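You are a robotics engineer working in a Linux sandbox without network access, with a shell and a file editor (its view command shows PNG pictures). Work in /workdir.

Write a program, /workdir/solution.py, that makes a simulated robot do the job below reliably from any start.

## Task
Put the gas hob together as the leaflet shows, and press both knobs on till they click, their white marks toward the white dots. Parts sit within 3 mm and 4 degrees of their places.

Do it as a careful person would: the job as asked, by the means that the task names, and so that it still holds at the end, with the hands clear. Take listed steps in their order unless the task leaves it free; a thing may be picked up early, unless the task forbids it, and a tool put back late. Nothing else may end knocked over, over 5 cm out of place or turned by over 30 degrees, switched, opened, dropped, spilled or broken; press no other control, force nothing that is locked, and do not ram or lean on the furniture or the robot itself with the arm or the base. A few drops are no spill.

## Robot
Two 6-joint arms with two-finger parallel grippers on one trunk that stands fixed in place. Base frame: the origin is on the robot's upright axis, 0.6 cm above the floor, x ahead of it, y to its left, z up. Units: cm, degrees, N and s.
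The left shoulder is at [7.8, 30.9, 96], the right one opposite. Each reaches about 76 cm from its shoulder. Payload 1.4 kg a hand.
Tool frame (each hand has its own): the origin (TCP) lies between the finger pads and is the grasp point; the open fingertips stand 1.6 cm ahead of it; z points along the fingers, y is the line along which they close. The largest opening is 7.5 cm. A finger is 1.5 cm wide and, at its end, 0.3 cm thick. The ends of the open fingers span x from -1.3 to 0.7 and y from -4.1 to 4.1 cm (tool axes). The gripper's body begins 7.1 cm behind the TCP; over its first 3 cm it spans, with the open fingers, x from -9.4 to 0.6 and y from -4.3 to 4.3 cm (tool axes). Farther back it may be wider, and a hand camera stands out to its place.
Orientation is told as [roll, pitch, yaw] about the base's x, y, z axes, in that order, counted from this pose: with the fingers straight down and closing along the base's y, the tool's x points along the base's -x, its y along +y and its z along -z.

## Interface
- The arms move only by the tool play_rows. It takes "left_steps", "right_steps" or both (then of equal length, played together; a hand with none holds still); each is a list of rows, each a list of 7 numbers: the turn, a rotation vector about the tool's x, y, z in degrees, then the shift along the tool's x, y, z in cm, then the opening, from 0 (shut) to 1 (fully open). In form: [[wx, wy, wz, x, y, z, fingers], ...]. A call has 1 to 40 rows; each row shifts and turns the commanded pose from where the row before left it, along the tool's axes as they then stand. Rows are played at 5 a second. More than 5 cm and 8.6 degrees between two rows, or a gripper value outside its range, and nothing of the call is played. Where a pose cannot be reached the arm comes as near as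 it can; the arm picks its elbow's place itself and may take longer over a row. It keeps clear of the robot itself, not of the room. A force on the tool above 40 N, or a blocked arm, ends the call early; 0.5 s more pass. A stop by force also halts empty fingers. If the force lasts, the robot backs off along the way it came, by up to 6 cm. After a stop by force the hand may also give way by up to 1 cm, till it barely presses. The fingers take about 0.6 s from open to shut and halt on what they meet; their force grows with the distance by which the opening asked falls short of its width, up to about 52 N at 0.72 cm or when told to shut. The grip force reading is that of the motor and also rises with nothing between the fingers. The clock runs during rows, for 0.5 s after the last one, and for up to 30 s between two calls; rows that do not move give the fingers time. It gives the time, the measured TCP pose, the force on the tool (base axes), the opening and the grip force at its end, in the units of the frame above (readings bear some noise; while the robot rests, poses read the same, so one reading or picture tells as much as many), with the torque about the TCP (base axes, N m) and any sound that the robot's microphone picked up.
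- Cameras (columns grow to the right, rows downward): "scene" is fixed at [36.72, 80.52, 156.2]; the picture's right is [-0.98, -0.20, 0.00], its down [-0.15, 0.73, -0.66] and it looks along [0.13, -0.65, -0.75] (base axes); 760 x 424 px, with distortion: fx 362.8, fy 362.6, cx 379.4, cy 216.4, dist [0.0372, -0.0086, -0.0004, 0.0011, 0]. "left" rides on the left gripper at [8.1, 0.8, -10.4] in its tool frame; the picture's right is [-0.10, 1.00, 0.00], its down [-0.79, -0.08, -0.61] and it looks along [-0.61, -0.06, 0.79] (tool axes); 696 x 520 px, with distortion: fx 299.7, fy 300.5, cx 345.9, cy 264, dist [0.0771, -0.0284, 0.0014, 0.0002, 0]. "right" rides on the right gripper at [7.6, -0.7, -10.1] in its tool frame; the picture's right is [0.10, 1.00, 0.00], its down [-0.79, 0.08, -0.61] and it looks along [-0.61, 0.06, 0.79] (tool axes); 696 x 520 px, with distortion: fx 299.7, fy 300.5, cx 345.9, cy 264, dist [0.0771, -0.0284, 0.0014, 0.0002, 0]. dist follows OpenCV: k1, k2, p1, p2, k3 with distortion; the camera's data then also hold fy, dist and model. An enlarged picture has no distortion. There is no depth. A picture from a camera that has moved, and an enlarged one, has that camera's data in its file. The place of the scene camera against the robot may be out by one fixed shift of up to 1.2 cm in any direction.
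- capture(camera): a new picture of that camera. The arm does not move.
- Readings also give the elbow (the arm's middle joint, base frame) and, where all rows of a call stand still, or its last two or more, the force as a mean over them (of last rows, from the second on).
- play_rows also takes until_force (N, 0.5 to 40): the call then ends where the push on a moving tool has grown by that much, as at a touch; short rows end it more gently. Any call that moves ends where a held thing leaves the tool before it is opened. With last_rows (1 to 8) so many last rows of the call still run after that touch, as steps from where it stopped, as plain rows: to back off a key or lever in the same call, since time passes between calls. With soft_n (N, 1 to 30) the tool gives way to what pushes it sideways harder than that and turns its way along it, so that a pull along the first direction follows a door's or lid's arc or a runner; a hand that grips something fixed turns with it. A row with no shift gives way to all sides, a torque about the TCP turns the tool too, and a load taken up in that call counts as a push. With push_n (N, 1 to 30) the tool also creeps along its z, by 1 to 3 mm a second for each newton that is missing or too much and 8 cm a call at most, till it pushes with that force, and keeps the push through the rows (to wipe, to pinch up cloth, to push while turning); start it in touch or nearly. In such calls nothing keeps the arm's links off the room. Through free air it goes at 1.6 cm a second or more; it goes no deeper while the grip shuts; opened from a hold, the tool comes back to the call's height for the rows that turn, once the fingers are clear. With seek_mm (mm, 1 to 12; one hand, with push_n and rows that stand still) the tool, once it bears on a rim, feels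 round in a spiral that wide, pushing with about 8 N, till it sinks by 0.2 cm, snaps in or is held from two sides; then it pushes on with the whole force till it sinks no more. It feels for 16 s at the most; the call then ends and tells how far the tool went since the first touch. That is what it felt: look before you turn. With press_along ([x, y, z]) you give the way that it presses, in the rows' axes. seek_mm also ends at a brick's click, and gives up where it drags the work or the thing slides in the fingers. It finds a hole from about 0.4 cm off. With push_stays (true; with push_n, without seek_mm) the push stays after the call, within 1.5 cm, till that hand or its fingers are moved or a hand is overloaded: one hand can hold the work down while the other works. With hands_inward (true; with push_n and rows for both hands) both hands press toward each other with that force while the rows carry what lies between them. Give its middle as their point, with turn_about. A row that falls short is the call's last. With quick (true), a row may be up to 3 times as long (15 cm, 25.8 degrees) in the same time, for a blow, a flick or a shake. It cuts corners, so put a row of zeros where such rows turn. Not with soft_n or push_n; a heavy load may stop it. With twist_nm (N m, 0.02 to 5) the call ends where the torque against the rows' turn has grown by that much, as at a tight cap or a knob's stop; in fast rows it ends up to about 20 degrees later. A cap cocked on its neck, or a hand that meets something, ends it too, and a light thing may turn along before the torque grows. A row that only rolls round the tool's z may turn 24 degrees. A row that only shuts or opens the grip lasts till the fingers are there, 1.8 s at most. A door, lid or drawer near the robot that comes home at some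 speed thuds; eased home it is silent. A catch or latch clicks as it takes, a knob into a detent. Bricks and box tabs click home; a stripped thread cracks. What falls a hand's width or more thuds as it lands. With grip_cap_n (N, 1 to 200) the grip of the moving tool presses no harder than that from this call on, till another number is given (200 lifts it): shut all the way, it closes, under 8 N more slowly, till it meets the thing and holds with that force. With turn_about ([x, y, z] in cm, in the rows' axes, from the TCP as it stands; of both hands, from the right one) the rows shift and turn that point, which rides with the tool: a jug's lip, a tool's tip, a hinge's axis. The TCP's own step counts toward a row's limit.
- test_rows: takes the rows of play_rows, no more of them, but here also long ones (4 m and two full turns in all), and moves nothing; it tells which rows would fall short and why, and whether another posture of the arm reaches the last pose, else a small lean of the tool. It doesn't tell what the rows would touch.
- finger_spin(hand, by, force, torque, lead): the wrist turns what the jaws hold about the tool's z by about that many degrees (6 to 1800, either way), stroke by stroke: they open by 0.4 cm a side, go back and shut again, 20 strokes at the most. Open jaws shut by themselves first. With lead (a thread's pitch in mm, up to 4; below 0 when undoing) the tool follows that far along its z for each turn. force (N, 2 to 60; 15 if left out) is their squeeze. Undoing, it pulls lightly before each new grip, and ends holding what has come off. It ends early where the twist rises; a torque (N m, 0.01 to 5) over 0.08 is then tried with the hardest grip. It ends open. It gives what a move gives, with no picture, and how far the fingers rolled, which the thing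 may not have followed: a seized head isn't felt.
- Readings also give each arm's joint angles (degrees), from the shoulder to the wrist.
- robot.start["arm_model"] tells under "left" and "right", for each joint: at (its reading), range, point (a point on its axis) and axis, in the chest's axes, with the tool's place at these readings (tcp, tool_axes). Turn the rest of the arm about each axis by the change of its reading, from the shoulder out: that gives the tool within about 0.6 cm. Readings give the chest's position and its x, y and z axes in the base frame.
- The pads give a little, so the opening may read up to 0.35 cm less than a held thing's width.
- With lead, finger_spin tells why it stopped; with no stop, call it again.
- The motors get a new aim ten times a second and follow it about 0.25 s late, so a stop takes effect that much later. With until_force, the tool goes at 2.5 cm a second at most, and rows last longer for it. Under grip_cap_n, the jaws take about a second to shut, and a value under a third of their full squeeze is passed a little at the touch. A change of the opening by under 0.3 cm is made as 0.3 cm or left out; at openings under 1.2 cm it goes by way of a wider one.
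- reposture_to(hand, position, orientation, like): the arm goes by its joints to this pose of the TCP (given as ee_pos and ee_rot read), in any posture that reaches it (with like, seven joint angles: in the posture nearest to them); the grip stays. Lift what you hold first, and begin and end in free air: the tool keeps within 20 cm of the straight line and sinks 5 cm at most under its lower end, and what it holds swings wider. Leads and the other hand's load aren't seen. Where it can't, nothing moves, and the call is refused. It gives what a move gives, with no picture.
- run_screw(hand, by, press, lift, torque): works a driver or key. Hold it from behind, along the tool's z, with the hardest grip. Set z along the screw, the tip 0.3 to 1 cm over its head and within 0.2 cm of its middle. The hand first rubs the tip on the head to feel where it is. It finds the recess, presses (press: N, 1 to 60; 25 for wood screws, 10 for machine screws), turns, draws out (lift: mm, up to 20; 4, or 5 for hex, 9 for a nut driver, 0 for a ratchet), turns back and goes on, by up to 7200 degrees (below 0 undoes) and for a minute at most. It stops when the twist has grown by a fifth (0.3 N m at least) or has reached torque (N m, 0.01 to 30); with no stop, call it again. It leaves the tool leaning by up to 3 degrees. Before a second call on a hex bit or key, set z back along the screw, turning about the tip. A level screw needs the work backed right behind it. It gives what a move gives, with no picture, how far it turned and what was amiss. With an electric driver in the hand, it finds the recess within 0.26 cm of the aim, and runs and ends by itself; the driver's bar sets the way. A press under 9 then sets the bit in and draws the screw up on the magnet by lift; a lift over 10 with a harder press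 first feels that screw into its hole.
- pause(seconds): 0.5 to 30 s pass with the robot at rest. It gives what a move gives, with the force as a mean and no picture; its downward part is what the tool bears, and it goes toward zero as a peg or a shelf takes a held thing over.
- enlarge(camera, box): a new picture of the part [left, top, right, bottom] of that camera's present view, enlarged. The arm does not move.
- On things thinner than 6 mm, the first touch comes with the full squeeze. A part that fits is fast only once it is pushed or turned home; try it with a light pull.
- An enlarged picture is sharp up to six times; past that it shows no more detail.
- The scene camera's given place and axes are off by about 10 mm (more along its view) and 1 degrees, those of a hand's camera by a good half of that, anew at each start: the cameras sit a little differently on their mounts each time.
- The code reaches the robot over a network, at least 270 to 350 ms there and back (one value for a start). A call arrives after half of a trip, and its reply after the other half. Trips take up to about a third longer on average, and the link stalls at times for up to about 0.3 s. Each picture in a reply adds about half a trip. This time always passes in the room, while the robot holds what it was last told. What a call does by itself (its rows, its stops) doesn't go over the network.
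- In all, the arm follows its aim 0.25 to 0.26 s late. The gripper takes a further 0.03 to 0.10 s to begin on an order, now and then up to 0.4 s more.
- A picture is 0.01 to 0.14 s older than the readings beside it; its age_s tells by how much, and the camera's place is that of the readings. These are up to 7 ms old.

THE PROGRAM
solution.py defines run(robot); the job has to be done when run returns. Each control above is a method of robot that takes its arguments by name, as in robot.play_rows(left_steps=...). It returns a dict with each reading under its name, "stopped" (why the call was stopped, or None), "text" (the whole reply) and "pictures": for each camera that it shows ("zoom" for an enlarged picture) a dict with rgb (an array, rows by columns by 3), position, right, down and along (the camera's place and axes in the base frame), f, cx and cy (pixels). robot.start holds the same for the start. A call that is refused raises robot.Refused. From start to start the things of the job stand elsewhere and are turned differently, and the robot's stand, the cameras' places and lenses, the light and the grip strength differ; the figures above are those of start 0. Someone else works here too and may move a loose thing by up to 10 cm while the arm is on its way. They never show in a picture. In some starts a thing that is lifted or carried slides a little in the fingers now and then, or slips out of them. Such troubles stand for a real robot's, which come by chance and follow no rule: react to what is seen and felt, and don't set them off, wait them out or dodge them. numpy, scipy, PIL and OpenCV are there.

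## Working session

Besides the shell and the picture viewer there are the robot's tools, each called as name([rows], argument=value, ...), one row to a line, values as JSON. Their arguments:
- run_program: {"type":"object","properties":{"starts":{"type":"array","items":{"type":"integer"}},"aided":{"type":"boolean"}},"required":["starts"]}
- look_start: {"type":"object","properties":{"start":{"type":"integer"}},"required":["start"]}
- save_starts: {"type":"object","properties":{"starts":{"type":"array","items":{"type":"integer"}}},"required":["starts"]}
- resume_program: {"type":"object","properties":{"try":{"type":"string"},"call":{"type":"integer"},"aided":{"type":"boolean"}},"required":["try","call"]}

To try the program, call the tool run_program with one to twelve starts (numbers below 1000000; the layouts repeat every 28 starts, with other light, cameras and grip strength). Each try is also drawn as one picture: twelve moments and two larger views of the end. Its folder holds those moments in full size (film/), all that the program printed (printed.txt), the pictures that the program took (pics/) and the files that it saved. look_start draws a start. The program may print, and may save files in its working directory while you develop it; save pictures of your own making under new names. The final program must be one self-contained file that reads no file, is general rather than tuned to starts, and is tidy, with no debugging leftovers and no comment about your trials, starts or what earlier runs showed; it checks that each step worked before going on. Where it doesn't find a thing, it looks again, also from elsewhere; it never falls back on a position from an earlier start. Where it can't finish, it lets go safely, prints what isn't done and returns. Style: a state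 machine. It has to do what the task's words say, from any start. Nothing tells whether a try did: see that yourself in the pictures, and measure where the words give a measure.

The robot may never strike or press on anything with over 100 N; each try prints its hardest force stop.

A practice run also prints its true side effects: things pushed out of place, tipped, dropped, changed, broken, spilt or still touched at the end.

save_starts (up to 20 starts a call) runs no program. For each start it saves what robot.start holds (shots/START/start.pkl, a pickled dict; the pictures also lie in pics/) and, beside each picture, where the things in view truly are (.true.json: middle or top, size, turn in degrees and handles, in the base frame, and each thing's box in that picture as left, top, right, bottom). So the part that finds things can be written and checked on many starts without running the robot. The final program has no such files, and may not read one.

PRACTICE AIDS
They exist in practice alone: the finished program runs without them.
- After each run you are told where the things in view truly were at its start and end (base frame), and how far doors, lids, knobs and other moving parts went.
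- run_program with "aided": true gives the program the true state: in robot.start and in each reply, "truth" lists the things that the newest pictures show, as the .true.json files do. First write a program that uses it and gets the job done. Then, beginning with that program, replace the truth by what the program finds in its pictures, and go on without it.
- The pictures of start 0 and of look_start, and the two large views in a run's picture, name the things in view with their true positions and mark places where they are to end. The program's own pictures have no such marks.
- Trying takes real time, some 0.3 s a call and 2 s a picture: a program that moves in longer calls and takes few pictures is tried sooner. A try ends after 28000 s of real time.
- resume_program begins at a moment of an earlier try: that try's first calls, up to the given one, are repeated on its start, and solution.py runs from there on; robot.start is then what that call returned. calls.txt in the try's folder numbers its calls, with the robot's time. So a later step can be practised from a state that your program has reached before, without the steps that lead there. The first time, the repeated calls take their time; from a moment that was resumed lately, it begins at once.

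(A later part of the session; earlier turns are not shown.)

```bash
cd /workdir && cat src/3_vision.py src/4_arm.py
```

```text
# ---------------------------------------------------------------- pictures

@dataclass
class Fit:
    pose: np.ndarray
    score: float
    covariance: np.ndarray
    length: float  # of the edges in view, in pixels

    @property
    def evidence(self):
        return (self.score - 0.3) * self.length


class Picture:
    """An undistorted picture with its camera's pose and its edges, sorted by direction."""

    DIRECTIONS = 12

    def __init__(self, shot):
        self.focal = np.array([shot["f"], shot.get("fy", shot["f"])], float)
        self.centre = np.array([shot["cx"], shot["cy"]], float)
        axes = np.column_stack([shot["right"], shot["down"], shot["along"]])
        self.camera = pose(shot["position"], Rotation.from_matrix(axes).as_matrix())
        self.rgb = np.ascontiguousarray(shot["rgb"], np.uint8)
        self.size = np.array(self.rgb.shape[1::-1])
        self.usable = np.ones(self.rgb.shape[:2], np.uint8)
        if shot.get("dist") is not None:
            self._undistort(np.array(shot["dist"], float))
        self.usable = cv2.erode(self.usable, np.ones((9, 9)), borderValue=0)
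        self._find_edges()

    def _undistort(self, distortion):
        matrix = np.array([[self.focal[0], 0, self.centre[0]], [0, self.focal[1], self.centre[1]], [0, 0, 1]])
        maps = cv2.initUndistortRectifyMap(matrix, distortion, None, matrix, self.size.tolist(), cv2.CV_32F)
        self.rgb = cv2.remap(self.rgb, *maps, cv2.INTER_CUBIC, borderMode=cv2.BORDER_REPLICATE)
        self.usable = cv2.remap(self.usable, *maps, cv2.INTER_NEAREST)

    def _find_edges(self):
        smooth = cv2.GaussianBlur(20 * np.sqrt(self.rgb.astype(np.float32) + 20), (0, 0), 1.1)
        dx, dy = cv2.Sobel(smooth, -1, 1, 0) / 8, cv2.Sobel(smooth, -1, 0, 1) / 8
        xx, xy, yy = (dx * dx).sum(2), (dx * dy).sum(2), (dy * dy).sum(2)
        angle = 0.5 * np.arctan2(2 * xy, xx - yy)
        slope = np.sqrt((xx + yy + np.hypot(xx - yy, 2 * xy)) / 2)
        row, column = np.indices(slope.shape, np.float32)
        cos, sin = np.cos(angle), np.sin(angle)
        ahead = cv2.remap(slope, column + cos, row + sin, cv2.INTER_CUBIC)
        behind = cv2.remap(slope, column - cos, row - sin, cv2.INTER_CUBIC)
        grain = max(np.percentile(slope[self.usable > 0], 30), 0.2)
        crest = (slope >= ahead) & (slope > behind) & (slope > 2.6 * grain) & (self.usable > 0)
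        shift = 0.5 * (behind - ahead)[crest] / ((behind - 2 * slope + ahead)[crest] - 1e-9)
        self.normals = np.c_[cos[crest], sin[crest]]
        self.edges = np.c_[column[crest], row[crest]] + shift[:, None] * self.normals
        self.slopes = slope[crest]
        self.weights = np.minimum(self.slopes / (6 * grain), 1)
        numbers = np.cumsum(crest).reshape(crest.shape) - 1
        self.nearest = np.zeros((self.DIRECTIONS,) + crest.shape, np.int32)
        for index in range(self.DIRECTIONS):
            chosen = crest & (np.abs(np.sin(angle - index * np.pi / self.DIRECTIONS)) < 0.29)
            if chosen.any():
                _, labels = cv2.distanceTransformWithLabels((~chosen).astype(np.uint8), cv2.DIST_L2, 3,
                                                            labelType=cv2.DIST_LABEL_PIXEL)
                self.nearest[index] = numbers[chosen][labels - 1]

    @property
    def eye(self):
        return self.camera[:3, 3]

    def project(self, points):
        local = apply(inverse(self.camera), points)
        return local[..., :2] / np.maximum(local[..., 2:], 1e-3) * self.focal + self.centre

    def on_plane(self, pixels, height):
        """Where the pixels' rays meet a level plane; far away for rays that miss it."""
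        rays = np.c_[(pixels - self.centre) / self.focal, np.ones(len(pixels))] @ self.camera[:3, :3].T
        return self.eye + rays * ((height - self.eye[2]) / np.minimum(rays[:, 2:], -1e-3))

    def index(self, pixels):
        whole = np.clip(np.rint(pixels), 0, self.size - 1).astype(int)
        return whole[..., 1], whole[..., 0]

    def blank(self, corners):
        """Leave out what lies behind a convex body."""
        outline = cv2.convexHull(np.clip(self.project(corners), -9000, 9000).astype(np.int32))
        cv2.fillConvexPoly(self.usable, outline, 0)
        cv2.polylines(self.usable, [outline], True, 0, int(self.focal[0] / 100) + 3)

    def without(self, things):
        """A copy in which the edges that these things explain count for little."""
        explained, rest = np.zeros_like(self.usable), copy(self)
        for thing in things:
            edges, _ = self.outline(thing.shape, thing.pose, (), limit=5000)
            explained[self.index(self.project(apply(thing.pose, edges[:, :3])))] = 1
        explained = cv2.dilate(explained, np.ones((5, 5)), iterations=round(self.focal[0] / 300))
        rest.weights = self.weights * (1 - 0.7 * explained[self.index(self.edges)])
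        return rest

    def shows(self, points, others):
        """Which points are in view and not hidden by other things."""
        seen = self.usable[self.index(self.project(points))] > 0
        for thing in others:
            seen[seen] = ~thing.body.hides(points[seen], self.eye, 0.1)
        return seen

    def colour(self, points, others=()):
        """The median colour at those of the points that are in view."""
        pixels = self.project(points[self.shows(points, others)])
        return np.median(self.rgb[self.index(pixels)], axis=0) + 1.0 if len(pixels) else None

    def clutter(self, points):
        """How strong the edges inside an outline are, for that outline's length."""
        outline = cv2.convexHull(np.clip(self.project(points), -9000, 9000).astype(np.int32))
        inside = cv2.fillConvexPoly(np.zeros_like(self.usable), outline, 1) * self.usable
        return (inside[self.index(self.edges)] * self.slopes ** 2).sum() / (cv2.arcLength(outline, True) + 1)

    def spots(self, cues, middle, reach, cell, count):
        """The spots on the middle's level, within reach of it, at which the edges of some flat cue show best.

        Each is a list of all the cues' indices with their exact places, the best one first.
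        """
        inner = 2 * int(reach / cell)
        rim = int(max(np.abs(cue[:, :2]).max() for cue in cues) / cell) + 2
        corner = middle[:2] - (inner / 2 + rim) * cell
        maps = self._edge_maps(np.r_[corner, middle[2]], cell, inner + 2 * rim)
        votes = np.zeros((len(cues), inner, inner), np.float32)
        for layer, cue in zip(votes, cues):
            places = rim + np.rint(cue[:, :2] / cell).astype(int)
            headings = np.rint(np.arctan2(cue[:, 4], cue[:, 3]) * len(maps) / np.pi).astype(int) % len(maps)
            distinct = np.sort(np.unique(places // 2 @ (10000, 10) + headings, return_index=True)[1])
            stride = len(distinct) // 120 + 1
            places, headings = places[distinct[::stride]], headings[distinct[::stride]]
            shares = np.sqrt(stride / np.bincount(headings)[headings])  # parallel edges tell less
            for (row, column), heading, share in zip(places, headings, shares.tolist()):
                layer += share * maps[heading][row:row + inner, column:column + inner]
        best = cv2.GaussianBlur(votes.max(0), (0, 0), 0.7)
        peaks = np.argwhere(best == cv2.dilate(best, np.ones((11, 11))))
        around = np.array(list(itertools.product(range(-5, 6), repeat=2)))
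        for peak in peaks[np.argsort(-best[tuple(peaks.T)])[:count]]:
            cells = np.clip(peak + around, 0, inner - 1)
            near = votes[:, cells[:, 0], cells[:, 1]]
            yield [(index, np.r_[corner + (cells[near[index].argmax()] + rim) * cell, middle[2]])
                   for index in np.argsort(-near.max(1))]

    def _edge_maps(self, corner, cell, size, bins=8):
        """The edges as they would lie on a level square, one map for each heading; below zero where there is none."""
        points = self.on_plane(self.edges, corner[2])
        ways = self.on_plane(self.edges + self.normals[:, ::-1] * [-1, 1], corner[2]) - points
        cells = np.rint((points - corner)[:, :2] / cell).astype(int)
        inside = ((cells >= 0) & (cells < size)).all(1)
        heading = np.floor(np.arctan2(ways[inside, 1], ways[inside, 0]) * bins / np.pi).astype(int)
        maps = np.zeros((bins, size, size), np.float32)
        for neighbour in (0, 1):
            np.maximum.at(maps, ((heading + neighbour) % bins, *cells[inside].T), self.weights[inside] ** 3)
        return [np.maximum(layer, 0.8 * cv2.dilate(layer, np.ones((3, 3)))) - 0.35 for layer in maps]

    def outline(self, shape, frame, others, limit=450):
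        """The shape's visible edge samples, evenly spaced in the picture, and their length there."""
        edges = shape.seen_from(apply(inverse(frame), self.eye))
        edges = edges[self.shows(apply(frame, edges[:, :3]), others)]
        ends = self.project(apply(frame, [edges[:, :3], edges[:, :3] + edges[:, 3:]]))
        run = np.cumsum(np.r_[0, np.linalg.norm(ends[1] - ends[0], axis=1)])
        return edges[np.diff(run // max(3.0, run[-1] / limit)) > 0], run[-1]

    def fit(self, shape, guess, doubt, others=(), pivot=None, starts=60):
        """Fit a shape's edges near a guessed pose; doubt is the covariance of its twist about the pivot."""
        pivot = guess[:3, 3] if pivot is None else pivot
        root = np.linalg.cholesky(doubt)
        random = np.random.default_rng(0)
        best, scatter, result = np.zeros(6), np.eye(6), Fit(guess, 0.0, doubt, 0)
        for reach in (12, 4, 3):
            edges, length = self.outline(shape, result.pose, others)
            if len(edges) < 12 or len(self.edges) < 12:
                return Fit(guess, 0.0, doubt, 0)
            trials = best + random.normal(size=(starts, 6)) @ scatter.T * np.linspace(0, 1.8, starts)[:, None]
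            best, score, left = self._descend(edges, guess, pivot, root, trials, reach)
            result = Fit(twisted(guess, root @ best, pivot), score, root @ left @ root.T, length)
            scatter = np.linalg.cholesky(inverse(inverse(left) / 300 + np.eye(6)))
            starts = min(starts, 40)
        return result

    def thorough_fit(self, shape, guess, doubt, others, pivot=None):
        """As fit; while that fits badly it goes on, from the best pose so far and from farther afield."""
        best = self.fit(shape, guess, doubt, others, pivot)
        for slack, starts in ((1, 60), (6, 400), (1, 60)):
            if best.score > shape.enough + 0.15:
                break
            fit = self.fit(shape, best.pose if slack == 1 else guess, slack * doubt, others, pivot, starts)
            if fit.score > max(best.score, shape.enough) + 0.05 and fit.length > 0.6 * best.length:
                best = fit
        return best

    def _descend(self, edges, guess, pivot, root, trials, reach):
        """Pull many trial twists onto the nearest picture edges and return the best."""
        axes = self.camera[:3, :3]
        arms, ways = apply(guess, edges[:, :3]) - pivot, edges[:, 3:] @ guess[:3, :3].T
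        for width in np.r_[np.geomspace(reach, 1.0, 8), 1.0, 1.0]:
            twists = trials @ root.T
            rotations = turn(twists[:, :3]).transpose(0, 2, 1)
            lever = arms @ rotations
            local = (lever + (pivot + twists[:, 3:] - self.eye)[:, None]) @ axes
            way = ways @ (rotations @ axes)
            depth = np.maximum(local[..., 2:], 1.0)
            flat = local[..., :2] / depth
            along = unit(way[..., :2] - flat * way[..., 2:])
            normal = along[..., ::-1] * [-1, 1]
            direction = np.rint(np.arctan2(normal[..., 1], normal[..., 0]) * self.DIRECTIONS / np.pi).astype(int)
            pixels = flat * self.focal + self.centre
            found = self.nearest[(direction % self.DIRECTIONS,) + self.index(pixels)]
            gap = self.edges[found] - pixels
            miss = (gap * normal).sum(2)
            slide = np.maximum(np.abs((gap * along).sum(2)) - 1, 0)
            closeness = 1 / (1 + (miss ** 2 + slide ** 2) / width ** 2)
            support = self.weights[found] * closeness
            pull = normal * self.focal
            pull = np.concatenate([pull, -(pull * flat).sum(2, keepdims=True)], 2) / depth @ axes.T
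            jacobian = np.concatenate([np.radians(np.cross(lever, pull)), pull], 2) @ root
            weighted = jacobian * (0.3 * support * closeness / width ** 2)[..., None]
            stiffness = weighted.transpose(0, 2, 1) @ jacobian + np.eye(6)
            order = np.argsort((trials ** 2).sum(1) - support.sum(1))
            order = order[:max(8, len(order) // 2)] if width < 2.2 else order
            step = np.linalg.solve(stiffness, ((weighted * miss[..., None]).sum(1) - trials)[..., None])
            trials = (trials + step[..., 0])[order]
        return trials[0], support[order[0]].mean(), inverse(stiffness[order[0]])


# ---------------------------------------------------------------- arms

class Trouble(Exception):
    """A step did not work out."""


FULL_OPENING = 7.5
HARDEST_PUSH = 31.0
FINGERTIP = np.array([0.05, 0.0, 1.6])
PINCH_POINT = np.array([0.0, 0.0, 1.15])
FINGER_SECTIONS = [(1.6, -0.45, 0.25), (-0.6, -2.7, 0.62), (-4.7, -7.4, 2.15), (-6.6, -9.0, 2.9)]  # z, back, thickness


def finger_outline(opening):
    """The fingers' silhouette, as the hand's own camera sees it, in the tool frame."""
    front = [(0.62, 0.29, 1.4), (0.63, 0.43, 0.6), (0.65, 0.62, -0.6), (0.67, 1.04, -2.0), (0.7, 2.1, -4.6)]
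    back = [(0.55, 0.15, 1.57), (0.55, 0, 1.57), (-0.45, 0, 1.59), (-1.93, 0.03, 0.17), (-4.06, 0.2, -1.96)]
    chains = [(np.array(chain) + [0, opening / 2, 0]) * [1, side, 1] for chain in (front, back) for side in (1, -1)]
    return Shape("fingers", np.vstack([lines(chain, step=0.05) for chain in chains]), [])


def gripper_pieces(opening):
    """Corner points of the convex pieces of the gripper, in the tool frame."""
    pieces = [np.array(list(itertools.product((-9.4, 0.3), (-4.5, 4.5), (-6.0, -9.5))))]
    for side, sections in itertools.product((1, -1), zip(FINGER_SECTIONS, FINGER_SECTIONS[1:])):
        pieces.append(np.array([(x, side * (opening / 2 + y), z) for z, back, thickness in sections
                                for x in (back, 0.68) for y in (0, thickness)]))
    return pieces


def hand_shape(opening):
    """A hand as something that stands in the other one's way."""
    solids = [Block(piece.min(0), piece.max(0)) for piece in gripper_pieces(opening)]
    solids += [Block((-9, -4.5, -28), (0, 4.5, -9)), Block((0, -3, -13.5), (10.8, 3, -8))]
    return Shape("hand", circle(25, 0), solids)


class Arm:
    """One arm: its kinematics with their errors, its camera, and motion that allows for joint friction."""

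    JOINTS = [0, 1, 3, 4, 5, 6]
    EASY_POSTURE = np.array([0, 35, 80, 50, 90, 0])
    LIMIT_MARGIN = np.array([[8, -8], [8, -8], [26, -8], [6, -6], [8, -8], [6, -6]])
    STIFFNESS = np.array([80.0, 80.0, 80.0, 10.0, 10.0, 10.0])  # N m per radian
    FRICTION = np.array([0.65, 1.35, 0.8, 0.6, 0.75, 0.75])  # degrees of command that move nothing
    PULSE_GAIN = np.array([0.8, 0.8, 0.7, 0.6, 0.58, 0.67])
    PULSE_SCATTER = np.array([0.09, 0.14, 0.22, 0.13, 0.07, 0.08])
    ERROR_SPREAD = np.r_[0.7, 1, 1, 3, 3, 2,  # the joints' zeros
                         0.6, 0.6, 1,  # sag of the three joints that bear weight
                         0.8, 0.8, 0.25, 1, 1, 1,  # twist of the arm's foot
                         0.4, 0.4, 0.4, 0.2, 0.2, 0.3,  # lasting twist of the tool
                         [0.25] * 12,  # drift of the tool's place with each of the first four joints
                         0.3, 0.3, 0.25, 0.22, 0.22, 0.22]  # twist of the tool in the present posture

    def __init__(self, robot, side):
        self.robot, self.side, self.sign = robot, side, 1 if side == "left" else -1
        start, model = robot.start, robot.start["arm_model"][side]
        chest = pose(start["chest position"], Rotation.from_matrix(np.array(start["chest axes"]).T).as_matrix())
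        self.zero = np.array(model["at"])[self.JOINTS]
        self.limits = np.array(model["range"])[self.JOINTS] + self.LIMIT_MARGIN
        self.pivots = apply(chest, np.array(model["point"])[self.JOINTS])
        self.axes = unit(np.array(model["axis"])[self.JOINTS]) @ chest[:3, :3].T
        self.flange = chest @ pose(model["tcp"], Rotation.from_matrix(np.array(model["tool_axes"]).T).as_matrix())
        self.errors = np.zeros(len(self.ERROR_SPREAD))
        self.load = 0.0
        self.grip = 1.0
        self.heard = ""
        self.breakaway = np.array([self.FRICTION, self.FRICTION])
        self._read(start)
        self.mount = inverse(self.chain(self.joints)[0]) @ Picture(start["pictures"][side]).camera
        self.regain_command()

    # kinematics

    def chain(self, joints):
        """The tool's pose by the motors' readings, and each joint's pivot and axis."""
        angles = np.asarray(joints, float) - self.zero
        rotations = turn((angles[..., None] * self.axes).reshape(-1, 3)).reshape(angles.shape + (3, 3))
        links = pose(self.pivots - (rotations @ self.pivots[..., None])[..., 0], rotations)
        for index in range(1, 6):
            links[..., index, :, :] = links[..., index - 1, :, :] @ links[..., index, :, :]
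        pivots = (links[..., :3, :3] @ self.pivots[..., None])[..., 0] + links[..., :3, 3]
        return links[..., 5, :, :] @ self.flange, pivots, (links[..., :3, :3] @ self.axes[..., None])[..., 0]

    def true_chain(self, joints, errors=None):
        errors = self.errors if errors is None else errors
        slopes = np.sin(np.radians(np.cumsum(joints[..., 1:4], -1) - [0, 14, 0]))
        bent = joints + errors[:6]
        bent[..., 1:4] += slopes @ np.array([[1, 0, 0], [0.7, 1, 0], [0.2, 0.3, 1]]) * errors[6:9]
        tool, pivots, axes = self.chain(bent)
        foot = twisted(np.eye(4), errors[9:15], self.pivots[0])
        drift = pose((joints[..., :4] - self.EASY_POSTURE[:4]) / 30 @ errors[21:33].reshape(4, 3))
        tool = drift @ foot @ tool @ twisted(np.eye(4), errors[15:21] + errors[33:], FINGERTIP)
        return tool, apply(foot, pivots), axes

    @property
    def tool(self):
        """Where the tool truly is."""
        return self.true_chain(self.joints)[0]

    @staticmethod
    def jacobian(pivots, axes, point):
        """The twist about a point for one degree of each joint, as columns."""
        return np.concatenate([axes, np.radians(np.cross(axes, point[..., None, :] - pivots))], -1).swapaxes(-1, -2)

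    def bearing(self, point):
        away = np.asarray(point)[..., :2] - self.pivots[0, :2]
        return np.degrees(np.arctan2(away[..., 1], away[..., 0]))

    def span(self, point):
        return np.linalg.norm(point[:2] - self.pivots[0, :2])

    def solve(self, goals, seed=None):
        """Joint angles for true tool poses, and by how much each falls short; position comes first."""
        if seed is None:
            heading = self.bearing(goals[..., :3, 3])
            yaw = np.degrees(np.arctan2(-goals[..., 0, 1], goals[..., 1, 1]))
            seed = np.zeros(goals.shape[:-2] + (6,)) + self.EASY_POSTURE
            seed[..., 0] = heading * np.sign(self.axes[0, 2])
            seed[..., 5] = -wrapped(yaw - heading) * np.sign(self.axes[5] @ self.flange[:3, 2])
        joints = np.clip(seed, *self.limits.T)
        weights = np.array([0.1, 0.1, 0.1, 1, 1, 1])
        for _ in range(14):
            tool, pivots, axes = self.true_chain(joints)
            rotation = goals[..., :3, :3] @ tool[..., :3, :3].swapaxes(-1, -2)
            miss = np.concatenate([turn_vector(rotation), goals[..., :3, 3] - tool[..., :3, 3]], -1) * weights
            columns = (self.jacobian(pivots, axes, tool[..., :3, 3]) * weights[:, None]).swapaxes(-1, -2)
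            for _ in range(2):
                step = np.linalg.solve(columns @ columns.swapaxes(-1, -2) + 1e-4 * np.eye(6), columns @ miss[..., None])
                step = step[..., 0]
                stuck = np.where(step > 0, joints >= self.limits[:, 1], joints <= self.limits[:, 0])
                columns = columns * ~stuck[..., None]
            joints = np.clip(joints + step / np.maximum(np.abs(step).max(-1, keepdims=True) / 25, 1), *self.limits.T)
        return joints, np.linalg.norm(miss, axis=-1)

    def offset_for(self, joints, force):
        """How far the command has to lead the joints for the tool to exert a force."""
        tool, pivots, axes = self.chain(joints)
        torque = np.cross(axes, tool[..., None, :3, 3] - pivots) @ force / 100
        return np.degrees(torque / self.STIFFNESS)

    # talking to the robot

    def _read(self, reply):
        """Take the joint angles from a reply, sharpened by its finer reading of the tool's pose."""
        joints = np.array(reply[f"{self.side}_joint angles"], float)[self.JOINTS]
        roll, pitch, yaw = reply[f"{self.side}_ee_rot"]
        self.reading = pose(reply[f"{self.side}_ee_pos"], attitude(yaw, -pitch, roll))
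        tool, pivots, axes = self.chain(joints)
        weights = np.array([1, 1, 1, 4, 4, 4])
        jacobian = self.jacobian(pivots, axes, tool[:3, 3]) * weights[:, None]
        miss = twist_between(tool, self.reading, tool[:3, 3]) * weights
        self.joints = joints + np.linalg.solve(jacobian.T @ jacobian + np.eye(6), jacobian.T @ miss)
        self.opening = float(reply[f"{self.side}_gripper_width"])
        self.force = np.array(reply[f"{self.side}_contact_force"], float)
        self.heard += str(reply.get("heard") or "")
        self.reply = reply

    @property
    def clicked(self):
        return "snap" in self.heard or "click" in self.heard

    def _rows(self, aims):
        rows, now = [], self.aim
        for goal in aims:
            rotation, shift = turn_vector(now[:3, :3].T @ goal[:3, :3]), goal[:3, 3] - now[:3, 3]
            count = int(max(np.linalg.norm(rotation) / 8.4, np.linalg.norm(shift) / 4.8)) + 1
            for index in range(count):
                axes = now[:3, :3] @ turn(rotation * index / count)
                rows.append(np.r_[rotation / count, shift @ axes / count, self.grip].tolist())
            now = goal
        return rows

    def send(self, commands, **options):
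        """Play commanded joint angles, one set a row."""
        aims = self.chain(np.array(commands))[0]
        aims[:, :3, 3] += (self.reading - self.chain(self.joints)[0])[:3, 3]
        rows = self._rows(aims)
        for first in range(0, len(rows), 40):
            self._read(self.robot.play_rows(**{f"{self.side}_steps": rows[first:first + 40]}, **options))
            if self.reply["stopped"] or "out of reach" in self.reply["text"]:
                reason = self.reply["stopped"] or "out of reach"
                self.regain_command()
                raise Trouble(f"the {self.side} arm stopped: {reason}")
        self.command, self.aim = np.array(commands[-1]), aims[-1]

    def regain_command(self):
        """At first and after an early stop the commanded pose is unknown: set it to where the arm stands."""
        self.command, self.aim = self.joints, self.reading
        try:
            self._read(self.robot.reposture_to(hand=self.side, position=self.reply[f"{self.side}_ee_pos"],
                                               orientation=self.reply[f"{self.side}_ee_rot"],
                                               like=self.reply[f"{self.side}_joint angles"]))
        except self.robot.Refused:
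            pass

    def look(self, around=None):
        """A picture from the hand's camera; enlarged to the given points if there are any."""
        if around is None:
            shot = self.robot.capture(camera=self.side)["pictures"][self.side]
        else:
            shot = self.robot.enlarge(camera=self.side, box=self._box(around))["pictures"]["zoom"]
        picture = Picture(shot)
        picture.camera = self.tool @ self.mount
        return picture

    def view(self, around=None):
        """As look, with the gripper blanked out."""
        picture = self.look(around)
        for piece in gripper_pieces(self.opening):
            picture.blank(apply(self.tool, piece))
        return picture

    def _box(self, points):
        lens = self.robot.start["pictures"][self.side]
        size = np.array(np.shape(lens["rgb"])[1::-1])
        local = apply(inverse(self.tool @ self.mount), points)
        pixels = np.clip(local[:, :2] / np.maximum(local[:, 2:], 1) * lens["f"] + [lens["cx"], lens["cy"]], 0, size)
        half = size * np.clip(((np.ptp(pixels, axis=0) + 40) / size).max(), 0.33, 0.9) / 2
        middle = np.clip((pixels.min(0) + pixels.max(0)) / 2, half, size - half)
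        return [int(value) for value in np.r_[middle - half, middle + half]]

    # motion

    def held_up(self, joints):
        return joints + self.offset_for(joints, self.load * UP)

    def pushing(self, joints, force):
        offsets = self.offset_for(joints, -force * UP)
        return joints + offsets + np.clip(offsets, -self.FRICTION, self.FRICTION)

    def set_opening(self, opening):
        self.grip = float(np.clip(opening / FULL_OPENING, 0, 1))
        self.send([self.command] * 3)

    def shut(self, gently):
        """Close the fingers; gently, they squeeze only once they touch, so that nothing is flicked away."""
        self.grip = 0.0
        if gently:
            self.send([self.command] * 7, grip_cap_n=7)
        self.send([self.command] * 3, grip_cap_n=200)

    def line(self, start, end):
        """Closely spaced joint angles that take the tool straight from one posture to another."""
        places = self.true_chain(np.array([start, end]))[0][:, :3, 3]
        count = int(max(np.linalg.norm(places[1] - places[0]), np.abs(end - start).max() / 3)) + 2
        between = np.linspace(start, end, count)
        tools = self.true_chain(between)[0]
        tools[:, :3, 3] = np.linspace(*places, count)
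        return np.vstack([start, self.solve(tools[1:], between[1:])[0]])

    def follow(self, legs, speed=14.0):
        """Glide along each leg, the command leading each joint by its friction, and come to rest."""
        lead, commands = np.zeros(6), []
        for path in legs:
            strides = np.linalg.norm(np.diff(self.chain(path)[0][:, :3, 3], axis=0), axis=1)
            run = np.r_[0, np.cumsum(np.maximum(strides, np.abs(np.diff(path, axis=0)).max(1) / 2) + 1e-6)]
            share = (1 - np.cos(np.linspace(0, np.pi, int(run[-1] / speed * 6) + 4))) / 2
            rows = np.column_stack([np.interp(share * run[-1], run, angles) for angles in path.T])
            for step, row in zip(np.diff(rows, axis=0), self.held_up(rows[1:])):
                lead = np.clip(lead + 4 * step, -self.FRICTION, self.FRICTION)
                commands.append(row + lead)
        self.send(commands + [commands[-1], commands[-1], commands[-1] - lead])

    def move(self, goal, speed=14.0):
        self.follow([self.line(self.joints, self.solve(goal, self.joints)[0])], speed)

    def push_down(self, joints, forces):
        """Press straight down from a posture, with each of the forces in turn."""
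        self.send([self.pushing(joints, force) for force in forces])

    def nudge(self, goal, point, tolerance, tries=8):
        """Step the joints with short pulses till a point of the tool is at its goal.

        The tolerance is (tilt, yaw, across, height); returns the miss in tolerances.
        """
        scale = 1 / np.sqrt(np.diag(spread(*tolerance)))
        least = np.inf
        for attempt in range(tries + 1):
            pivot = apply(self.tool, point)
            miss = twist_between(self.tool, goal, pivot) * scale
            worst = max(np.hypot(*miss[:2]), abs(miss[2]), np.hypot(*miss[3:5]), abs(miss[5]))
            least = min(least, worst)
            if worst <= 1 or worst > least + 8 or attempt == tries:
                return worst
            jacobian = self.jacobian(*self.true_chain(self.joints)[1:], pivot) * scale[:, None]
            self._pulse(self._fewest_joints(jacobian, miss))

    def _fewest_joints(self, jacobian, miss):
        """The joint steps that promise the smallest miss, given that every pulse scatters."""
        chosen = np.array(list(itertools.product((0.0, 1.0), repeat=6)))[1:]
        rows = jacobian.T * chosen[..., None]
        effect = (jacobian ** 2).sum(0)
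        steps = np.linalg.solve(rows @ rows.swapaxes(1, 2) + np.diag(0.01 * effect + 1e-6), rows @ miss[:, None])[..., 0]
        steps = np.clip(steps, *(self.limits + [-1.5, 1.5] - self.joints[:, None]).T) * chosen
        cost = ((miss - steps @ jacobian.T) ** 2).sum(1) + (chosen * self.PULSE_SCATTER ** 2 + 0.01 * steps ** 2) @ effect
        best = steps[cost.argmin()]
        return best / max(1.0, np.abs(best).max() / 2.5)

    def _pulse(self, steps):
        before, sense = self.joints, np.sign(steps)
        slot = ((steps > 0).astype(int), np.arange(6))
        rest = self.held_up(before) + (self.breakaway[1] - self.breakaway[0]) / 2
        kick = rest + sense * self.breakaway.mean(0) + steps / self.PULSE_GAIN
        self.send(np.clip([kick, kick, rest + steps], *(self.limits + [-3.5, 3.5]).T))
        lacking = sense * (before + steps - self.joints) / self.PULSE_GAIN
        self.breakaway[slot] = np.clip(self.breakaway[slot] + np.clip(0.6 * lacking, -0.4, 0.4),
                                       self.FRICTION - 0.9, self.FRICTION + 1.2)
```

```bash
cd /workdir && cat src/5_world.py
```

```text
# ---------------------------------------------------------------- what is where

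@dataclass(eq=False)
class Thing:
    shape: Shape
    pose: np.ndarray = None
    sure: bool = False  # whether the last look at its place showed it there

    @property
    def body(self):
        return Group(self.shape.solids, self.pose)

    @property
    def place(self):
        return self.pose[:3, 3]


class Calibration:
    """A Kalman filter over the hob's place and both arms' errors, fed by pictures of the hob."""

    HOB_SPREAD = np.array([5.0, 5.0, 5.0, 10.0])

    def __init__(self, hob, arms):
        self.hob, self.arms = hob, arms
        self.state = np.zeros(4 + len(arms) * len(Arm.ERROR_SPREAD))
        self.spread = np.r_[self.HOB_SPREAD, np.tile(Arm.ERROR_SPREAD, len(arms))]
        self.doubt = np.diag(self.spread ** 2)
        self.slots = dict(zip(arms, np.arange(4, len(self.state)).reshape(len(arms), -1)))
        self.postures = {arm: arm.joints for arm in arms}

    def _hob_in_tool(self, state, arm):
        return inverse(arm.true_chain(arm.joints, state[self.slots[arm]])[0]) @ level(state[:3], state[3])

    def _publish(self):
        self.hob.pose = level(self.state[:3], self.state[3])
        for arm in self.arms:
            arm.errors = self.state[self.slots[arm]]

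    def _fade(self, arm):
        """What was learnt about one posture says the less the farther the arm has moved since."""
        kept = np.ones(len(self.state))
        kept[self.slots[arm][-6:]] = 0.95 * np.exp(-np.abs(arm.joints - self.postures[arm]).max() / 40)
        self.state = self.state * kept
        self.doubt = self.doubt * np.outer(kept, kept) + np.diag((1 - kept ** 2) * self.spread ** 2)
        self.postures[arm] = arm.joints
        self._publish()

    def _effect(self, arm):
        """How the hob seems to twist about the tool as each entry of the state changes."""
        tool = arm.tool
        return np.column_stack([
            twist_between(self.hob.pose, tool @ self._hob_in_tool(self.state + 0.01 * step, arm), tool[:3, 3]) / 0.01
            for step in np.eye(len(self.state))])

    def anchor(self, arm, fit, afresh):
        """Take in a fit that had no guess to go by; afresh, the hob's former place is forgotten."""
        if afresh:
            self.state[:4] = *fit.pose[:3, 3], yaw_of(fit.pose)
            self.doubt[:4], self.doubt[:, :4] = 0, 0
            self.doubt[:4, :4] = np.diag(self.HOB_SPREAD ** 2)
        self._fade(arm)
        self._absorb(arm, fit)

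    def _absorb(self, arm, fit):
        effect = self._effect(arm)
        expected = effect @ self.doubt @ effect.T
        gain = self.doubt @ effect.T @ inverse(expected)
        seen = inverse(arm.tool) @ fit.pose
        for _ in range(2):
            self.state = self.state + gain @ twist_between(self.hob.pose, arm.tool @ seen, arm.tool[:3, 3])
            self._publish()
        self.doubt = self.doubt + gain @ (fit.covariance - expected) @ gain.T

    def sight(self, arm, picture, others=()):
        """Fit the hob in a picture just taken; on success correct the arm's and the picture's pose."""
        self._fade(arm)
        effect = self._effect(arm)
        picture.camera = arm.tool @ arm.mount
        for slack, starts, surplus in ((1, 100, 0.13), (4, 400, 0)):
            fit = picture.fit(self.hob.shape, self.hob.pose, slack * effect @ self.doubt @ effect.T, others,
                              arm.tool[:3, 3], starts)
            if fit.score >= self.hob.shape.enough + surplus and fit.length >= 180:
                self._absorb(arm, fit)
                picture.camera = arm.tool @ arm.mount
                return True
        return False


def calibrate_mount(arm):
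    """Find where the camera sits on the hand from the outline of the open fingers."""
    shape, tool = finger_outline(arm.opening), arm.tool
    tips = apply(tool, FINGERTIP)
    for around, doubt in ((None, spread(0.25, 0.25, 0.5, 0.5)),
                          (apply(tool, [(0, -5, 2.5), (0, 5, -3)]), spread(0.15, 0.15, 0.1, 0.1))):
        fit = arm.look(around).fit(shape, tool, doubt, pivot=tips, starts=300)
        if fit.score < 0.5:
            return False
        arm.mount = inverse(fit.pose) @ tool @ arm.mount
    return True


def find_hob(picture, shape):
    """The hob, fitted to the largest red area in a picture; None if that is no hob."""
    red, green, blue = cv2.GaussianBlur(picture.rgb, (0, 0), 1.5).astype(float).transpose(2, 0, 1)
    mask = (red > 1.35 * green + 5) & (blue > green - 0.2 * (red - green)) & (red > 1.2 * blue) & (picture.usable > 0)
    mask = cv2.morphologyEx(mask.astype(np.uint8), cv2.MORPH_CLOSE, np.ones((9, 9)))
    areas = cv2.findContours(mask, cv2.RETR_EXTERNAL, cv2.CHAIN_APPROX_NONE)[0]
    if not areas:
        return None
    eye = picture.eye
    border = picture.on_plane(max(areas, key=cv2.contourArea)[:, 0], eye[2] - 1) - eye
    middle, sides, angle = cv2.minAreaRect(border[:, :2].astype(np.float32))
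    yaw = angle + 90 * (sides[0] > sides[1])
    fits = [picture.fit(shape, level(eye + depth * np.r_[middle, -1], yaw + flip), spread(3, 4, 2, 2), starts=400)
            for depth in (27, 44) / (np.sort(sides) + 1e-3) for flip in (0, 180)]
    best = max(fits, key=lambda fit: fit.score * (fit.length > 450))
    return best if best.score > shape.enough + 0.04 and best.length > 450 else None


def finish_matches(picture, finish, frame, if_hidden):
    """Whether a fitted thing's surface looks as it should."""
    if finish is None or apply(inverse(frame), picture.eye)[2] < 5 and not finish.brass:
        return True
    patch = apply(frame, finish.patch[:, :3])
    colour = picture.colour(patch)
    darker = colour if finish.darker is None else picture.colour(apply(frame, finish.darker[:, :3]))
    if colour is None or darker is None:
        return if_hidden
    if colour.sum() < finish.contrast * darker.sum() or finish.plain and picture.clutter(patch) > 130:
        return False
    red, green, blue = colour
    return blue < 0.5 * red if finish.brass else blue > 0.42 * red and green > 0.62 * red


def level_guesses(picture, shape, middle, reach, height, yaws=(0,)):
    """The likeliest poses of a shape that stands upright at a height."""
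    cues, rise = [placed(shape.cue, level((0, 0, 0), yaw)) for yaw in yaws], shape.cue[:, 2].mean()
    spots = picture.spots(cues, np.r_[middle[:2], height + rise], reach, 0.25 if len(cues) == 1 else 0.5, 4)
    return [level(place - rise * UP, yaws[index]) for (index, place), *_ in spots]


def tumbles(shape, step):
    """Poses about the shape's middle in which it is turned every way, from upright to upside down."""
    angles = [(heading, tilt, yaw - heading) for tilt in np.linspace(0, 180, 180 // step + 1)
              for heading in np.linspace(0, 360, int(360 / step * np.sin(np.radians(tilt))) + 1, endpoint=False)
              for yaw in np.arange(0, shape.period or 1, step)]
    rotations = Rotation.from_euler("ZXZ", angles, degrees=True).as_matrix()
    return pose(rotation=rotations) @ pose(-shape.hull[:, 2].mean() * UP)


def tumbled_fits(picture, shape, middle, reach, others):
    """Fits of a shape that may lie any way up: thorough ones at one place, or quick ones over a wide area."""
    step, cells, places, ways = (18, 12, 1, 12) if reach < 5 else (30 if shape.period else 18, 9, 5, 2)
    frames, ray = tumbles(shape, step), unit(middle - picture.eye)
    if not shape.period:  # seen edge-on, a round part looks like any straight lines
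        frames = frames[np.abs(frames[:, :3, 2] @ ray) > 0.3]
    flatten = pose(rotation=np.eye(3) - np.outer(ray / ray[2], UP))
    cues = [placed(shape.seen_from(apply(inverse(frame), picture.eye - middle)), flatten @ frame) for frame in frames]
    fits = []
    for ranking in picture.spots(cues, middle, reach, shape.radius / cells, places):
        flat = [[entry for entry in ranking if way * frames[entry[0], 2, 2] > 0.999][:1] for way in (1, -1)]
        for index, place in ranking[:ways] + flat[0] + flat[1]:
            depth = np.r_[0, 0, 0, 1.2 * unit(place - picture.eye)]
            doubt = spread(6, 6, shape.radius / 25, shape.radius / 25) + np.outer(depth, depth)
            fits.append(picture.fit(shape, pose(place) @ frames[index], doubt, others, place, starts=200))
    for fit in sorted(fits, key=lambda fit: -fit.evidence)[:3]:
        for slack in (1, 0.25):
            again = picture.fit(shape, fit.pose, slack * doubt, others, apply(fit.pose, shape.hull).mean(0), starts=400)
            fit = max(fit, again, key=lambda fit: fit.evidence)
        fits.append(fit)
    return [fit for fit in fits if shape.period or abs(fit.pose[:3, 2] @ unit(fit.pose[:3, 3] - picture.eye)) > 0.25]


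class World:
    """The hob, the loose parts, and the trays and the leaflet that stand in the way."""

    SIGHT_RANGE = 48.0

    def __init__(self, shapes):
        self.hob = Thing(hob_shape(), sure=True)
        self.trunk = Thing(trunk_shape(), np.eye(4), sure=True)
        self.giving_hand = Thing(hand_shape(0))
        self.leaflet = Thing(leaflet_shape())
        self.trays = [Thing(tray_shape()), Thing(tray_shape())]
        self.loose = sorted((Thing(shape) for shape in shapes), key=lambda part: -len(part.shape.edges))

    @property
    def table(self):
        return self.hob.place[2] - HOB_HEIGHT

    def things(self, *without):
        return [thing for thing in [self.hob, self.trunk, self.giving_hand, self.leaflet] + self.trays + self.loose
                if thing.pose is not None and thing not in without]

    def blockers(self, *without):
        """The things that may hide others."""
        return [thing for thing in self.things(*self.trays, *without) if thing.sure]

    def distance(self, points, *without):
        """How far each point is from the nearest thing."""
        gaps = points[..., 2] - self.table
        for thing in self.things(*without):
            near = np.linalg.norm(points[..., :2] - thing.place[:2], axis=-1) < thing.shape.radius + 7
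            gaps[near] = np.minimum(gaps[near], thing.body.distance(points[near]))
        return gaps

    def refit(self, picture, thing, tilt, shift):
        """Fit a thing near its known pose; tells whether it is there."""
        yaw = 50 * shift / thing.shape.radius if thing.shape.period else tilt
        fit = picture.thorough_fit(thing.shape, thing.pose, spread(tilt, yaw, shift, shift), self.blockers(thing))
        thing.sure = bool(fit.score >= thing.shape.enough)
        if thing.sure:
            thing.pose = fit.pose
        return thing.sure

    def refit_held(self, picture, part, tool, tilt, shift):
        """As refit, for a part that may have slid, swung or squared itself between the fingers."""
        shape, others, pinch = part.shape, self.blockers(part), apply(tool, PINCH_POINT)
        doubt = spread(tilt, 50 * shift / shape.radius, shift, shift)
        best = picture.thorough_fit(shape, part.pose, doubt, others, pinch)
        if best.score < shape.enough + 0.2:
            closing, axis = tool[:3, 1], part.pose[:3, 2]
            squaring = np.degrees(np.arcsin(closing @ axis)) * unit(np.cross(closing, axis))
            shares = np.linspace(0, 1, 1 + round(np.linalg.norm(squaring) / 11))
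            for share, swing in itertools.product(shares, (0, -11, 11, -22, 22, -33, 33)):
                guess = twisted(part.pose, np.r_[share * squaring, 0, 0, 0], pinch)
                guess = twisted(guess, np.r_[swing * closing, 0, 0, 0], pinch)
                fit = picture.fit(shape, guess, spread(4, 4, 0.35, 0.35), others, pinch)
                if fit.score > best.score + 0.03 and fit.length > 0.6 * best.length:
                    best = fit
        part.sure = best.score >= shape.enough
        if part.sure:
            part.pose = best.pose
        return part.sure

    def scan(self, picture, middle, reach):
        """Check the things that a picture should show, then seek the missing ones around a point."""
        known = [thing for thing in self.trays + self.loose if thing.pose is not None]
        shown = {thing: thing.place for thing in known if self._in_view(picture, thing, thing.pose, 0.15)}
        for thing in shown:
            found = self.refit(picture, thing, 0.7, 0.3)
            thing.sure = found and finish_matches(picture, thing.shape.finish, thing.pose, True)
        shifts = [thing.place - before for thing, before in shown.items()
                  if thing.sure and np.linalg.norm(thing.place - before) < 1.2]
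        # A shift that they share is the arm's error here, so it holds for their unseen neighbours too.
        for thing in known:
            if shifts and thing not in shown and np.linalg.norm(thing.place - middle) < 25:
                thing.pose = pose(np.mean(shifts, axis=0)) @ thing.pose
        for thing in self.loose + self.trays:
            if not thing.sure:
                self._seek(picture, thing, middle, reach)

    def over_hob(self, place):
        return (np.abs(apply(inverse(self.hob.pose), place)[:2]) < HOB_CORNER).all()

    def let_fall(self, part):
        """A part that has left the fingers is to be sought below where they were."""
        height = self.hob.place[2] if self.over_hob(part.place) else self.table
        part.pose, part.sure = level((*part.place[:2], height)), False

    def tumbled(self, picture, part, middles, reach):
        """Fits of a part that may have fallen, if it would rest on something there; the likeliest one first."""
        others = self.blockers(part)
        picture = picture.without(others)
        fits = [fit for middle in middles for fit in tumbled_fits(picture, part.shape, middle, reach, others)
                if abs(self.distance(apply(fit.pose, part.shape.hull), part).min()) < 1.5
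                and finish_matches(picture, part.shape.finish, fit.pose, True)]
        return sorted(fits, key=lambda fit: -fit.evidence * (1.15 if tilt_of(fit.pose) < 3 else 1))

    def bare_spots(self, part):
        """Places on the hob and in the trays with room for a part and the fingers; failing that, the roomiest."""
        room = part.shape.radius + 2
        grid = list(itertools.product(np.linspace(-1, 1, 5) * (18 - room), np.linspace(-1, 1, 3) * (13 - room), [0]))
        areas = [tray.pose for tray in self.trays if tray.pose is not None] or [part.pose]
        spots = np.vstack([apply(area, grid) for area in areas])
        spots[:, 2] = self.table + TRAY_FLOOR
        if room < 6:
            spots = np.vstack([spots, apply(self.hob.pose, BARE_SPOTS)])
        gaps = np.full(len(spots), room)
        for other in self.loose:
            if other is not part and other.pose is not None:
                gaps = np.minimum(gaps, np.linalg.norm((spots - other.place)[:, :2], axis=1) - other.shape.radius)
        return spots[gaps > gaps.max() - 0.3]

    def level_tray(self, picture, part):
        """A piece of a tray's rim tells little about its height: refit it with its floor under an upright part."""
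        for tray in self.trays:
            if tray.pose is None or tilt_of(part.pose) > 2.5:
                continue
            guess = level((*tray.place[:2], part.place[2] - TRAY_FLOOR), yaw_of(tray.pose))
            if Group(tray.shape.solids, guess).distance(part.place) < 0.1 and abs(guess[2, 3] - tray.place[2]) < 2:
                fit = picture.thorough_fit(tray.shape, guess, spread(0.5, 1, 0.5, 0.03), self.blockers(), part.place)
                tray.pose = fit.pose if fit.score >= tray.shape.enough else guess

    def find_leaflet(self, picture):
        shape = self.leaflet.shape
        guesses = [self.hob.pose @ level((x, y, -HOB_HEIGHT)) for x in (21, 25, 29) for y in (-6, 0, 6)]
        fits = [picture.fit(shape, guess, spread(0.7, 6, 2, 0.3), [self.hob], starts=150) for guess in guesses]
        best = max(fits, key=lambda fit: fit.score * (fit.length > 450))
        if best.score >= shape.enough:
            self.leaflet.pose, self.leaflet.sure = best.pose, True

    def _in_view(self, picture, thing, frame, share_of_tray):
        share = picture.shows(apply(frame, thing.shape.cue[:, :3]), self.blockers(thing)).mean()
        near = np.linalg.norm(frame[:3, 3] - picture.eye) < self.SIGHT_RANGE
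        return near and share > (share_of_tray if thing in self.trays else 0.6)

    def _seek(self, picture, thing, middle, reach):
        shape, others = thing.shape, self.blockers(thing)
        if thing in self.trays:
            guesses = [spot for spot in level_guesses(picture, shape, middle, reach, self.table, range(0, 180, 2))
                       if all(np.linalg.norm(tray.place - spot[:3, 3]) > 26 for tray in self.trays if tray.sure)]
        else:
            guesses = [spot @ level((0, 0, 0), yaw) for height in (self.table + TRAY_FLOOR / 2, self.hob.place[2])
                       for spot in level_guesses(picture, shape, middle, reach, height)
                       if self._has_room(thing, spot[:3, 3]) for yaw in np.arange(0, shape.period or 1, 30)]
        doubt = spread(0.7, 10 * bool(shape.period), 0.3, 0.3)
        fits = [picture.fit(shape, guess, doubt, others, starts=30) for guess in guesses
                if self._in_view(picture, thing, guess, 0.45)]
        fits = [fit for fit in fits
                if fit.score >= shape.enough + 0.05 and finish_matches(picture, shape.finish, fit.pose, False)]
        if fits:
            thing.pose, thing.sure = max(fits, key=lambda fit: fit.score).pose, True

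    def _has_room(self, part, place):
        """Whether a part could lie there: on the table or on the hob, and not inside something else."""
        if self.over_hob(place) != (place[2] > self.table + HOB_HEIGHT / 2):
            return False
        taken = [other.place for other in self.loose if other.sure and other is not part]
        taken += [apply(self.hob.pose, (*seat, 0)) for seat in SEATS.values()]
        return all(np.linalg.norm(other[:2] - place[:2]) > 3.2 for other in taken)
```

```bash
cd /workdir && cat src/6_plan.py
```

```text
# ---------------------------------------------------------------- planning

BLOCKED = 1000.0


def hand_points(opening):
    """Points that outline the hand in the tool frame, and the room that each needs around it."""
    rows = [(8.3, y, -10.9, 2.6) for y in (-0.75, 0.75)] + [(4, 0, -9.5, 2.5)]
    rows += [(-4.4, 0, z, 4.5) for z in (-13, -18, -24)]
    rows += [(x, y, -7.5, 1.6) for x in np.linspace(-9, 0, 5) for y in np.linspace(-4, 4, 5)]
    heights, backs, thicknesses = np.array(FINGER_SECTIONS[::-1]).T
    for z in (1.6, 1.3, 1.0, 0.6, 0.1, -0.6, -1.4, -2.3, -3.4, -4.7):
        back, thickness = np.interp(z, heights, backs), np.interp(z, heights, thicknesses)
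        rows += [(x, side * (opening / 2 + y), z, 0.16 - 0.1 * z)
                 for x in np.linspace(back, 0.62, 5) for y in (0, thickness) for side in (1, -1)]
    return np.array(rows)[:, :3], np.array(rows)[:, 3]


@dataclass
class Targets:
    """Poses that a part may be taken to, and what going on from each of them will cost."""

    poses: np.ndarray
    costs: np.ndarray = 0.0


@dataclass
class Grasp:
    arm: Arm
    grip: Grip
    hold: np.ndarray  # the tool's pose in the part's frame
    width: float
    cost: float
    target: np.ndarray = None  # the part's pose where it is to be put down

    @property
    def opening(self):
        return min(self.width + 2 * self.grip.gap, FULL_OPENING)

    def withdrawn(self, tools, distance):
        """The tool drawn back between the fingers' faces, as nearly along the part's axis as they allow."""
        axis = self.hold[2, :3] * [1, 0, 1]
        return tools @ pose(-distance * np.sign(axis[2]) * unit(axis))

    def release(self, distance):
        """Let go, draw back, and only then open wide."""
        self.arm.load = 0.0
        self.arm.set_opening(self.opening)
        self.arm.move(self.withdrawn(self.arm.tool, distance), speed=5)
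        self.arm.set_opening(FULL_OPENING)


def grasp_styles(arm, grips):
    """The ways to hold a part, each with its grip point on the part's x axis."""
    for grip in grips:
        tilts = [(lean, 0) for lean in grip.leans] + list(itertools.product(grip.leans[:3], grip.rolls))
        for (lean, roll), way in itertools.product(tilts, (1, -1)):
            axes = attitude(90 * way - 90 * (not grip.radial), lean, (roll + grip.slant) * way)
            tips = (np.array([(0.6, 0, 1.6), (-0.45, 0, 1.6)]) - PINCH_POINT) @ axes.T
            width = grip.width * np.cos(np.radians(roll)) + 0.8 * np.sin(np.radians(roll))
            deeper = width / 2 * np.tan(np.radians(roll)) * UP  # till the upper fingertip is that low
            hold = pose((grip.radius, 0, grip.lowest - tips[:, 2].min()) + axes @ (deeper - PINCH_POINT), axes)
            cost = grip.cost + ((lean - 15) / 10) ** 2 + (4 + roll / 10) * (roll > 0)
            if width < FULL_OPENING - 1:
                yield Grasp(arm, grip, pose(rotation=turn((180 * grip.beneath, 0, 0))) @ hold, width, cost)


class Planner:
    """Chooses grasps, viewpoints and ways that the arms reach without touching anything."""

    def __init__(self, world):
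        self.world = world
        self.mishaps = []  # tool poses at which taking a part failed

    def clearance(self, tools, opening, absent=(), carried=np.zeros((0, 3))):
        """The least room that the hand and the points that it carries have to spare at each pose."""
        points, room = hand_points(opening)
        points, room = np.vstack([points, carried]), np.r_[room, np.zeros(len(carried))]
        return (self.world.distance(apply_each(tools, points), *absent) - room).min(1)

    @staticmethod
    def strain(arm, tools):
        """A cost for each pose that grows toward the ends of the joints' ranges."""
        joints, shortfall = arm.solve(tools)
        spare = np.minimum(joints - arm.limits[:, 0], arm.limits[:, 1] - joints)
        return (BLOCKED * (shortfall > 0.05) + (np.maximum(15 - spare, 0) ** 2).sum(1) / 50
                + (np.maximum(65 - joints[:, 2], 0) / 15) ** 2
                + (joints[:, 5] / 80) ** 2 + ((joints[:, 4] - 90) / 50) ** 2 + (joints[:, 0] / 50) ** 2)

    def _costs(self, grasp, tools, *absent):
        """How hard it is to come to each of the poses and to open or close the fingers there."""
        costs = self.strain(grasp.arm, tools)
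        reached = costs < BLOCKED
        for distance, opened, wanted in ((0, 0, 0.25), (0, 0.5, 0.25), (0, 1, 0.35), (1, 1, 0.5), (2.5, 1, 0.6)):
            opening = grasp.width + opened * (grasp.opening - grasp.width)
            room = self.clearance(grasp.withdrawn(tools[reached], distance), opening, absent)
            costs[reached] += 8 * np.maximum(wanted - room, 0) + 30 * np.maximum(0.1 - room, 0) + BLOCKED * (room < -0.2)
        for mishap in self.mishaps:
            apart = np.linalg.norm((tools - mishap)[:, :3] / [0.7, 0.7, 0.7, 3], axis=(1, 2))
            costs += 6 * np.exp(-apart ** 2)
        return costs + self.crowding(tools)

    def crowding(self, tools):
        """A cost for poses near the robot's own body, where the arm may refuse to go."""
        points, room = hand_points(0)
        return 3 * np.maximum(1.5 - (self.world.trunk.body.distance(apply_each(tools, points)) - room).min(1), 0)

    def put(self, grasp, part, targets):
        """The grasp with the best of the poses at which to put its part down, and with the cost of that added."""
        arm, tools = grasp.arm, raised(targets.poses, 0.3) @ grasp.hold
        costs = self._costs(grasp, tools, part, self.world.giving_hand) + targets.costs
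        if part.shape.clicks:
            costs += self.crowding(arm.chain(arm.pushing(arm.solve(tools)[0], HARDEST_PUSH))[0])
        return replace(grasp, cost=grasp.cost + costs.min(), target=targets.poses[costs.argmin()])

    def grasp(self, arms, part, targets, least):
        """The best grasp for taking a part to one of the target poses; None if none costs less than the least."""
        best, turning_over = None, tilt_of(targets.poses[0]) > 30
        grips = [grip for grip in part.shape.grips if grip.beneath == turning_over]
        styles = [style for arm in arms for style in grasp_styles(arm, grips)]
        for style in sorted(styles, key=lambda style: style.cost):
            if style.cost >= least:
                break
            holds = np.array([level((0, 0, 0), bearing) for bearing in style.grip.bearings]) @ style.hold
            taking = self._costs(style, part.pose @ holds, part)
            if style.cost + taking.min() >= least:
                continue
            grasp = self.put(replace(style, hold=holds[taking.argmin()], cost=style.cost + taking.min()), part, targets)
            if grasp.cost < least:
                best, least = grasp, grasp.cost
        return best

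    def _relays(self, part, frames, onward):
        """Targets at the frames, spun about their axes, each priced by the best of the grasps that may follow."""
        poses = np.array([[frame @ level((0, 0, 0), spin) for spin in range(0, 360, 15)] for frame in frames])
        costs = [self._costs(grasp, np.vstack(poses) @ grasp.hold, part, self.world.giving_hand) + grasp.cost
                 for grasp in onward]
        costs = np.reshape(costs, (-1,) + poses.shape[:2]).min(0, initial=60)
        if part.shape.period < 360:
            costs[:] = costs.min(1, keepdims=True)
        return Targets(np.vstack(poses), costs.ravel())

    def stopovers(self, arms, part, homes):
        """Upright poses on bare spots, from which a part can be taken afresh."""
        onward = [self.grasp([arm], Thing(part.shape, raised(homes.poses[0], 0.3)), homes, BLOCKED) for arm in arms]
        return self._relays(part, pose(self.world.bare_spots(part)), filter(None, onward))

    def handovers(self, arms, part):
        """Poses high between the arms in which a part's top faces one of them."""
        angles = list(itertools.product((-20, 0, 20), (-90, -70, -50, 50, 70, 90)))
        frames = pose((44, 0, self.world.hob.place[2] + 22), Rotation.from_euler("ZX", angles, degrees=True).as_matrix())
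        grips = [replace(grip, leans=(15,), rolls=()) for grip in part.shape.grips if not grip.beneath]
        return self._relays(part, frames, [style for arm in arms for style in grasp_styles(arm, grips)])

    def viewpoint(self, arms, part, distance, swing=0.0):
        """An arm and a tool pose from which its camera sees a part well, swung aside by about that angle."""
        options = np.array(list(itertools.product(range(-80, 81, 20), (-10, 5, 15, 25, 35, 45), (0, 3, 7))), float)
        cue = apply(part.pose, part.shape.cue[::8, :3])
        choices = []
        for arm in arms:
            axes = attitude(arm.bearing(part.place) + options[:, 0], options[:, 1])
            tools = pose(cue.mean(0) - axes[:, :, 2] * (distance + options[:, 2:]), axes)
            costs = self.strain(arm, tools) + (((options - (swing, 8, 0)) / (20, 15, 5)) ** 2).sum(1)
            costs += 20 * np.maximum(2.5 - self.clearance(tools, FULL_OPENING), 0)
            for index in np.argsort(costs)[:10]:
                eye = (tools[index] @ arm.mount)[:3, 3]
                hidden = np.any([thing.body.hides(cue, eye, 0) for thing in self.world.blockers(part)], axis=0)
                choices.append((costs[index] + 20 * hidden.mean(), arm, tools[index]))
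        return min(choices, key=lambda choice: choice[0])[1:]

    def route(self, arm, goal, **load):
        """Legs up, across and down to a goal, at the lowest height at which the way across is clear."""
        start, end = arm.tool, arm.solve(goal)[0]
        for height in min(start[2, 3], goal[2, 3]) + np.arange(0, 30, 1.0):
            first = arm.solve(raised(start, max(height - start[2, 3], 0)), arm.joints)[0]
            last = arm.solve(raised(goal, max(height - goal[2, 3], 0)), end)[0]
            across = arm.line(first, last)
            if self.clearance(arm.true_chain(across)[0], arm.opening, **load).min() > 1.6:
                legs = [arm.line(arm.joints, first), across, arm.line(last, end)]
                return [leg for leg in legs if leg is across or np.ptp(leg, axis=0).max() > 0.3]
        raise Trouble("no clear way for the arm")
```

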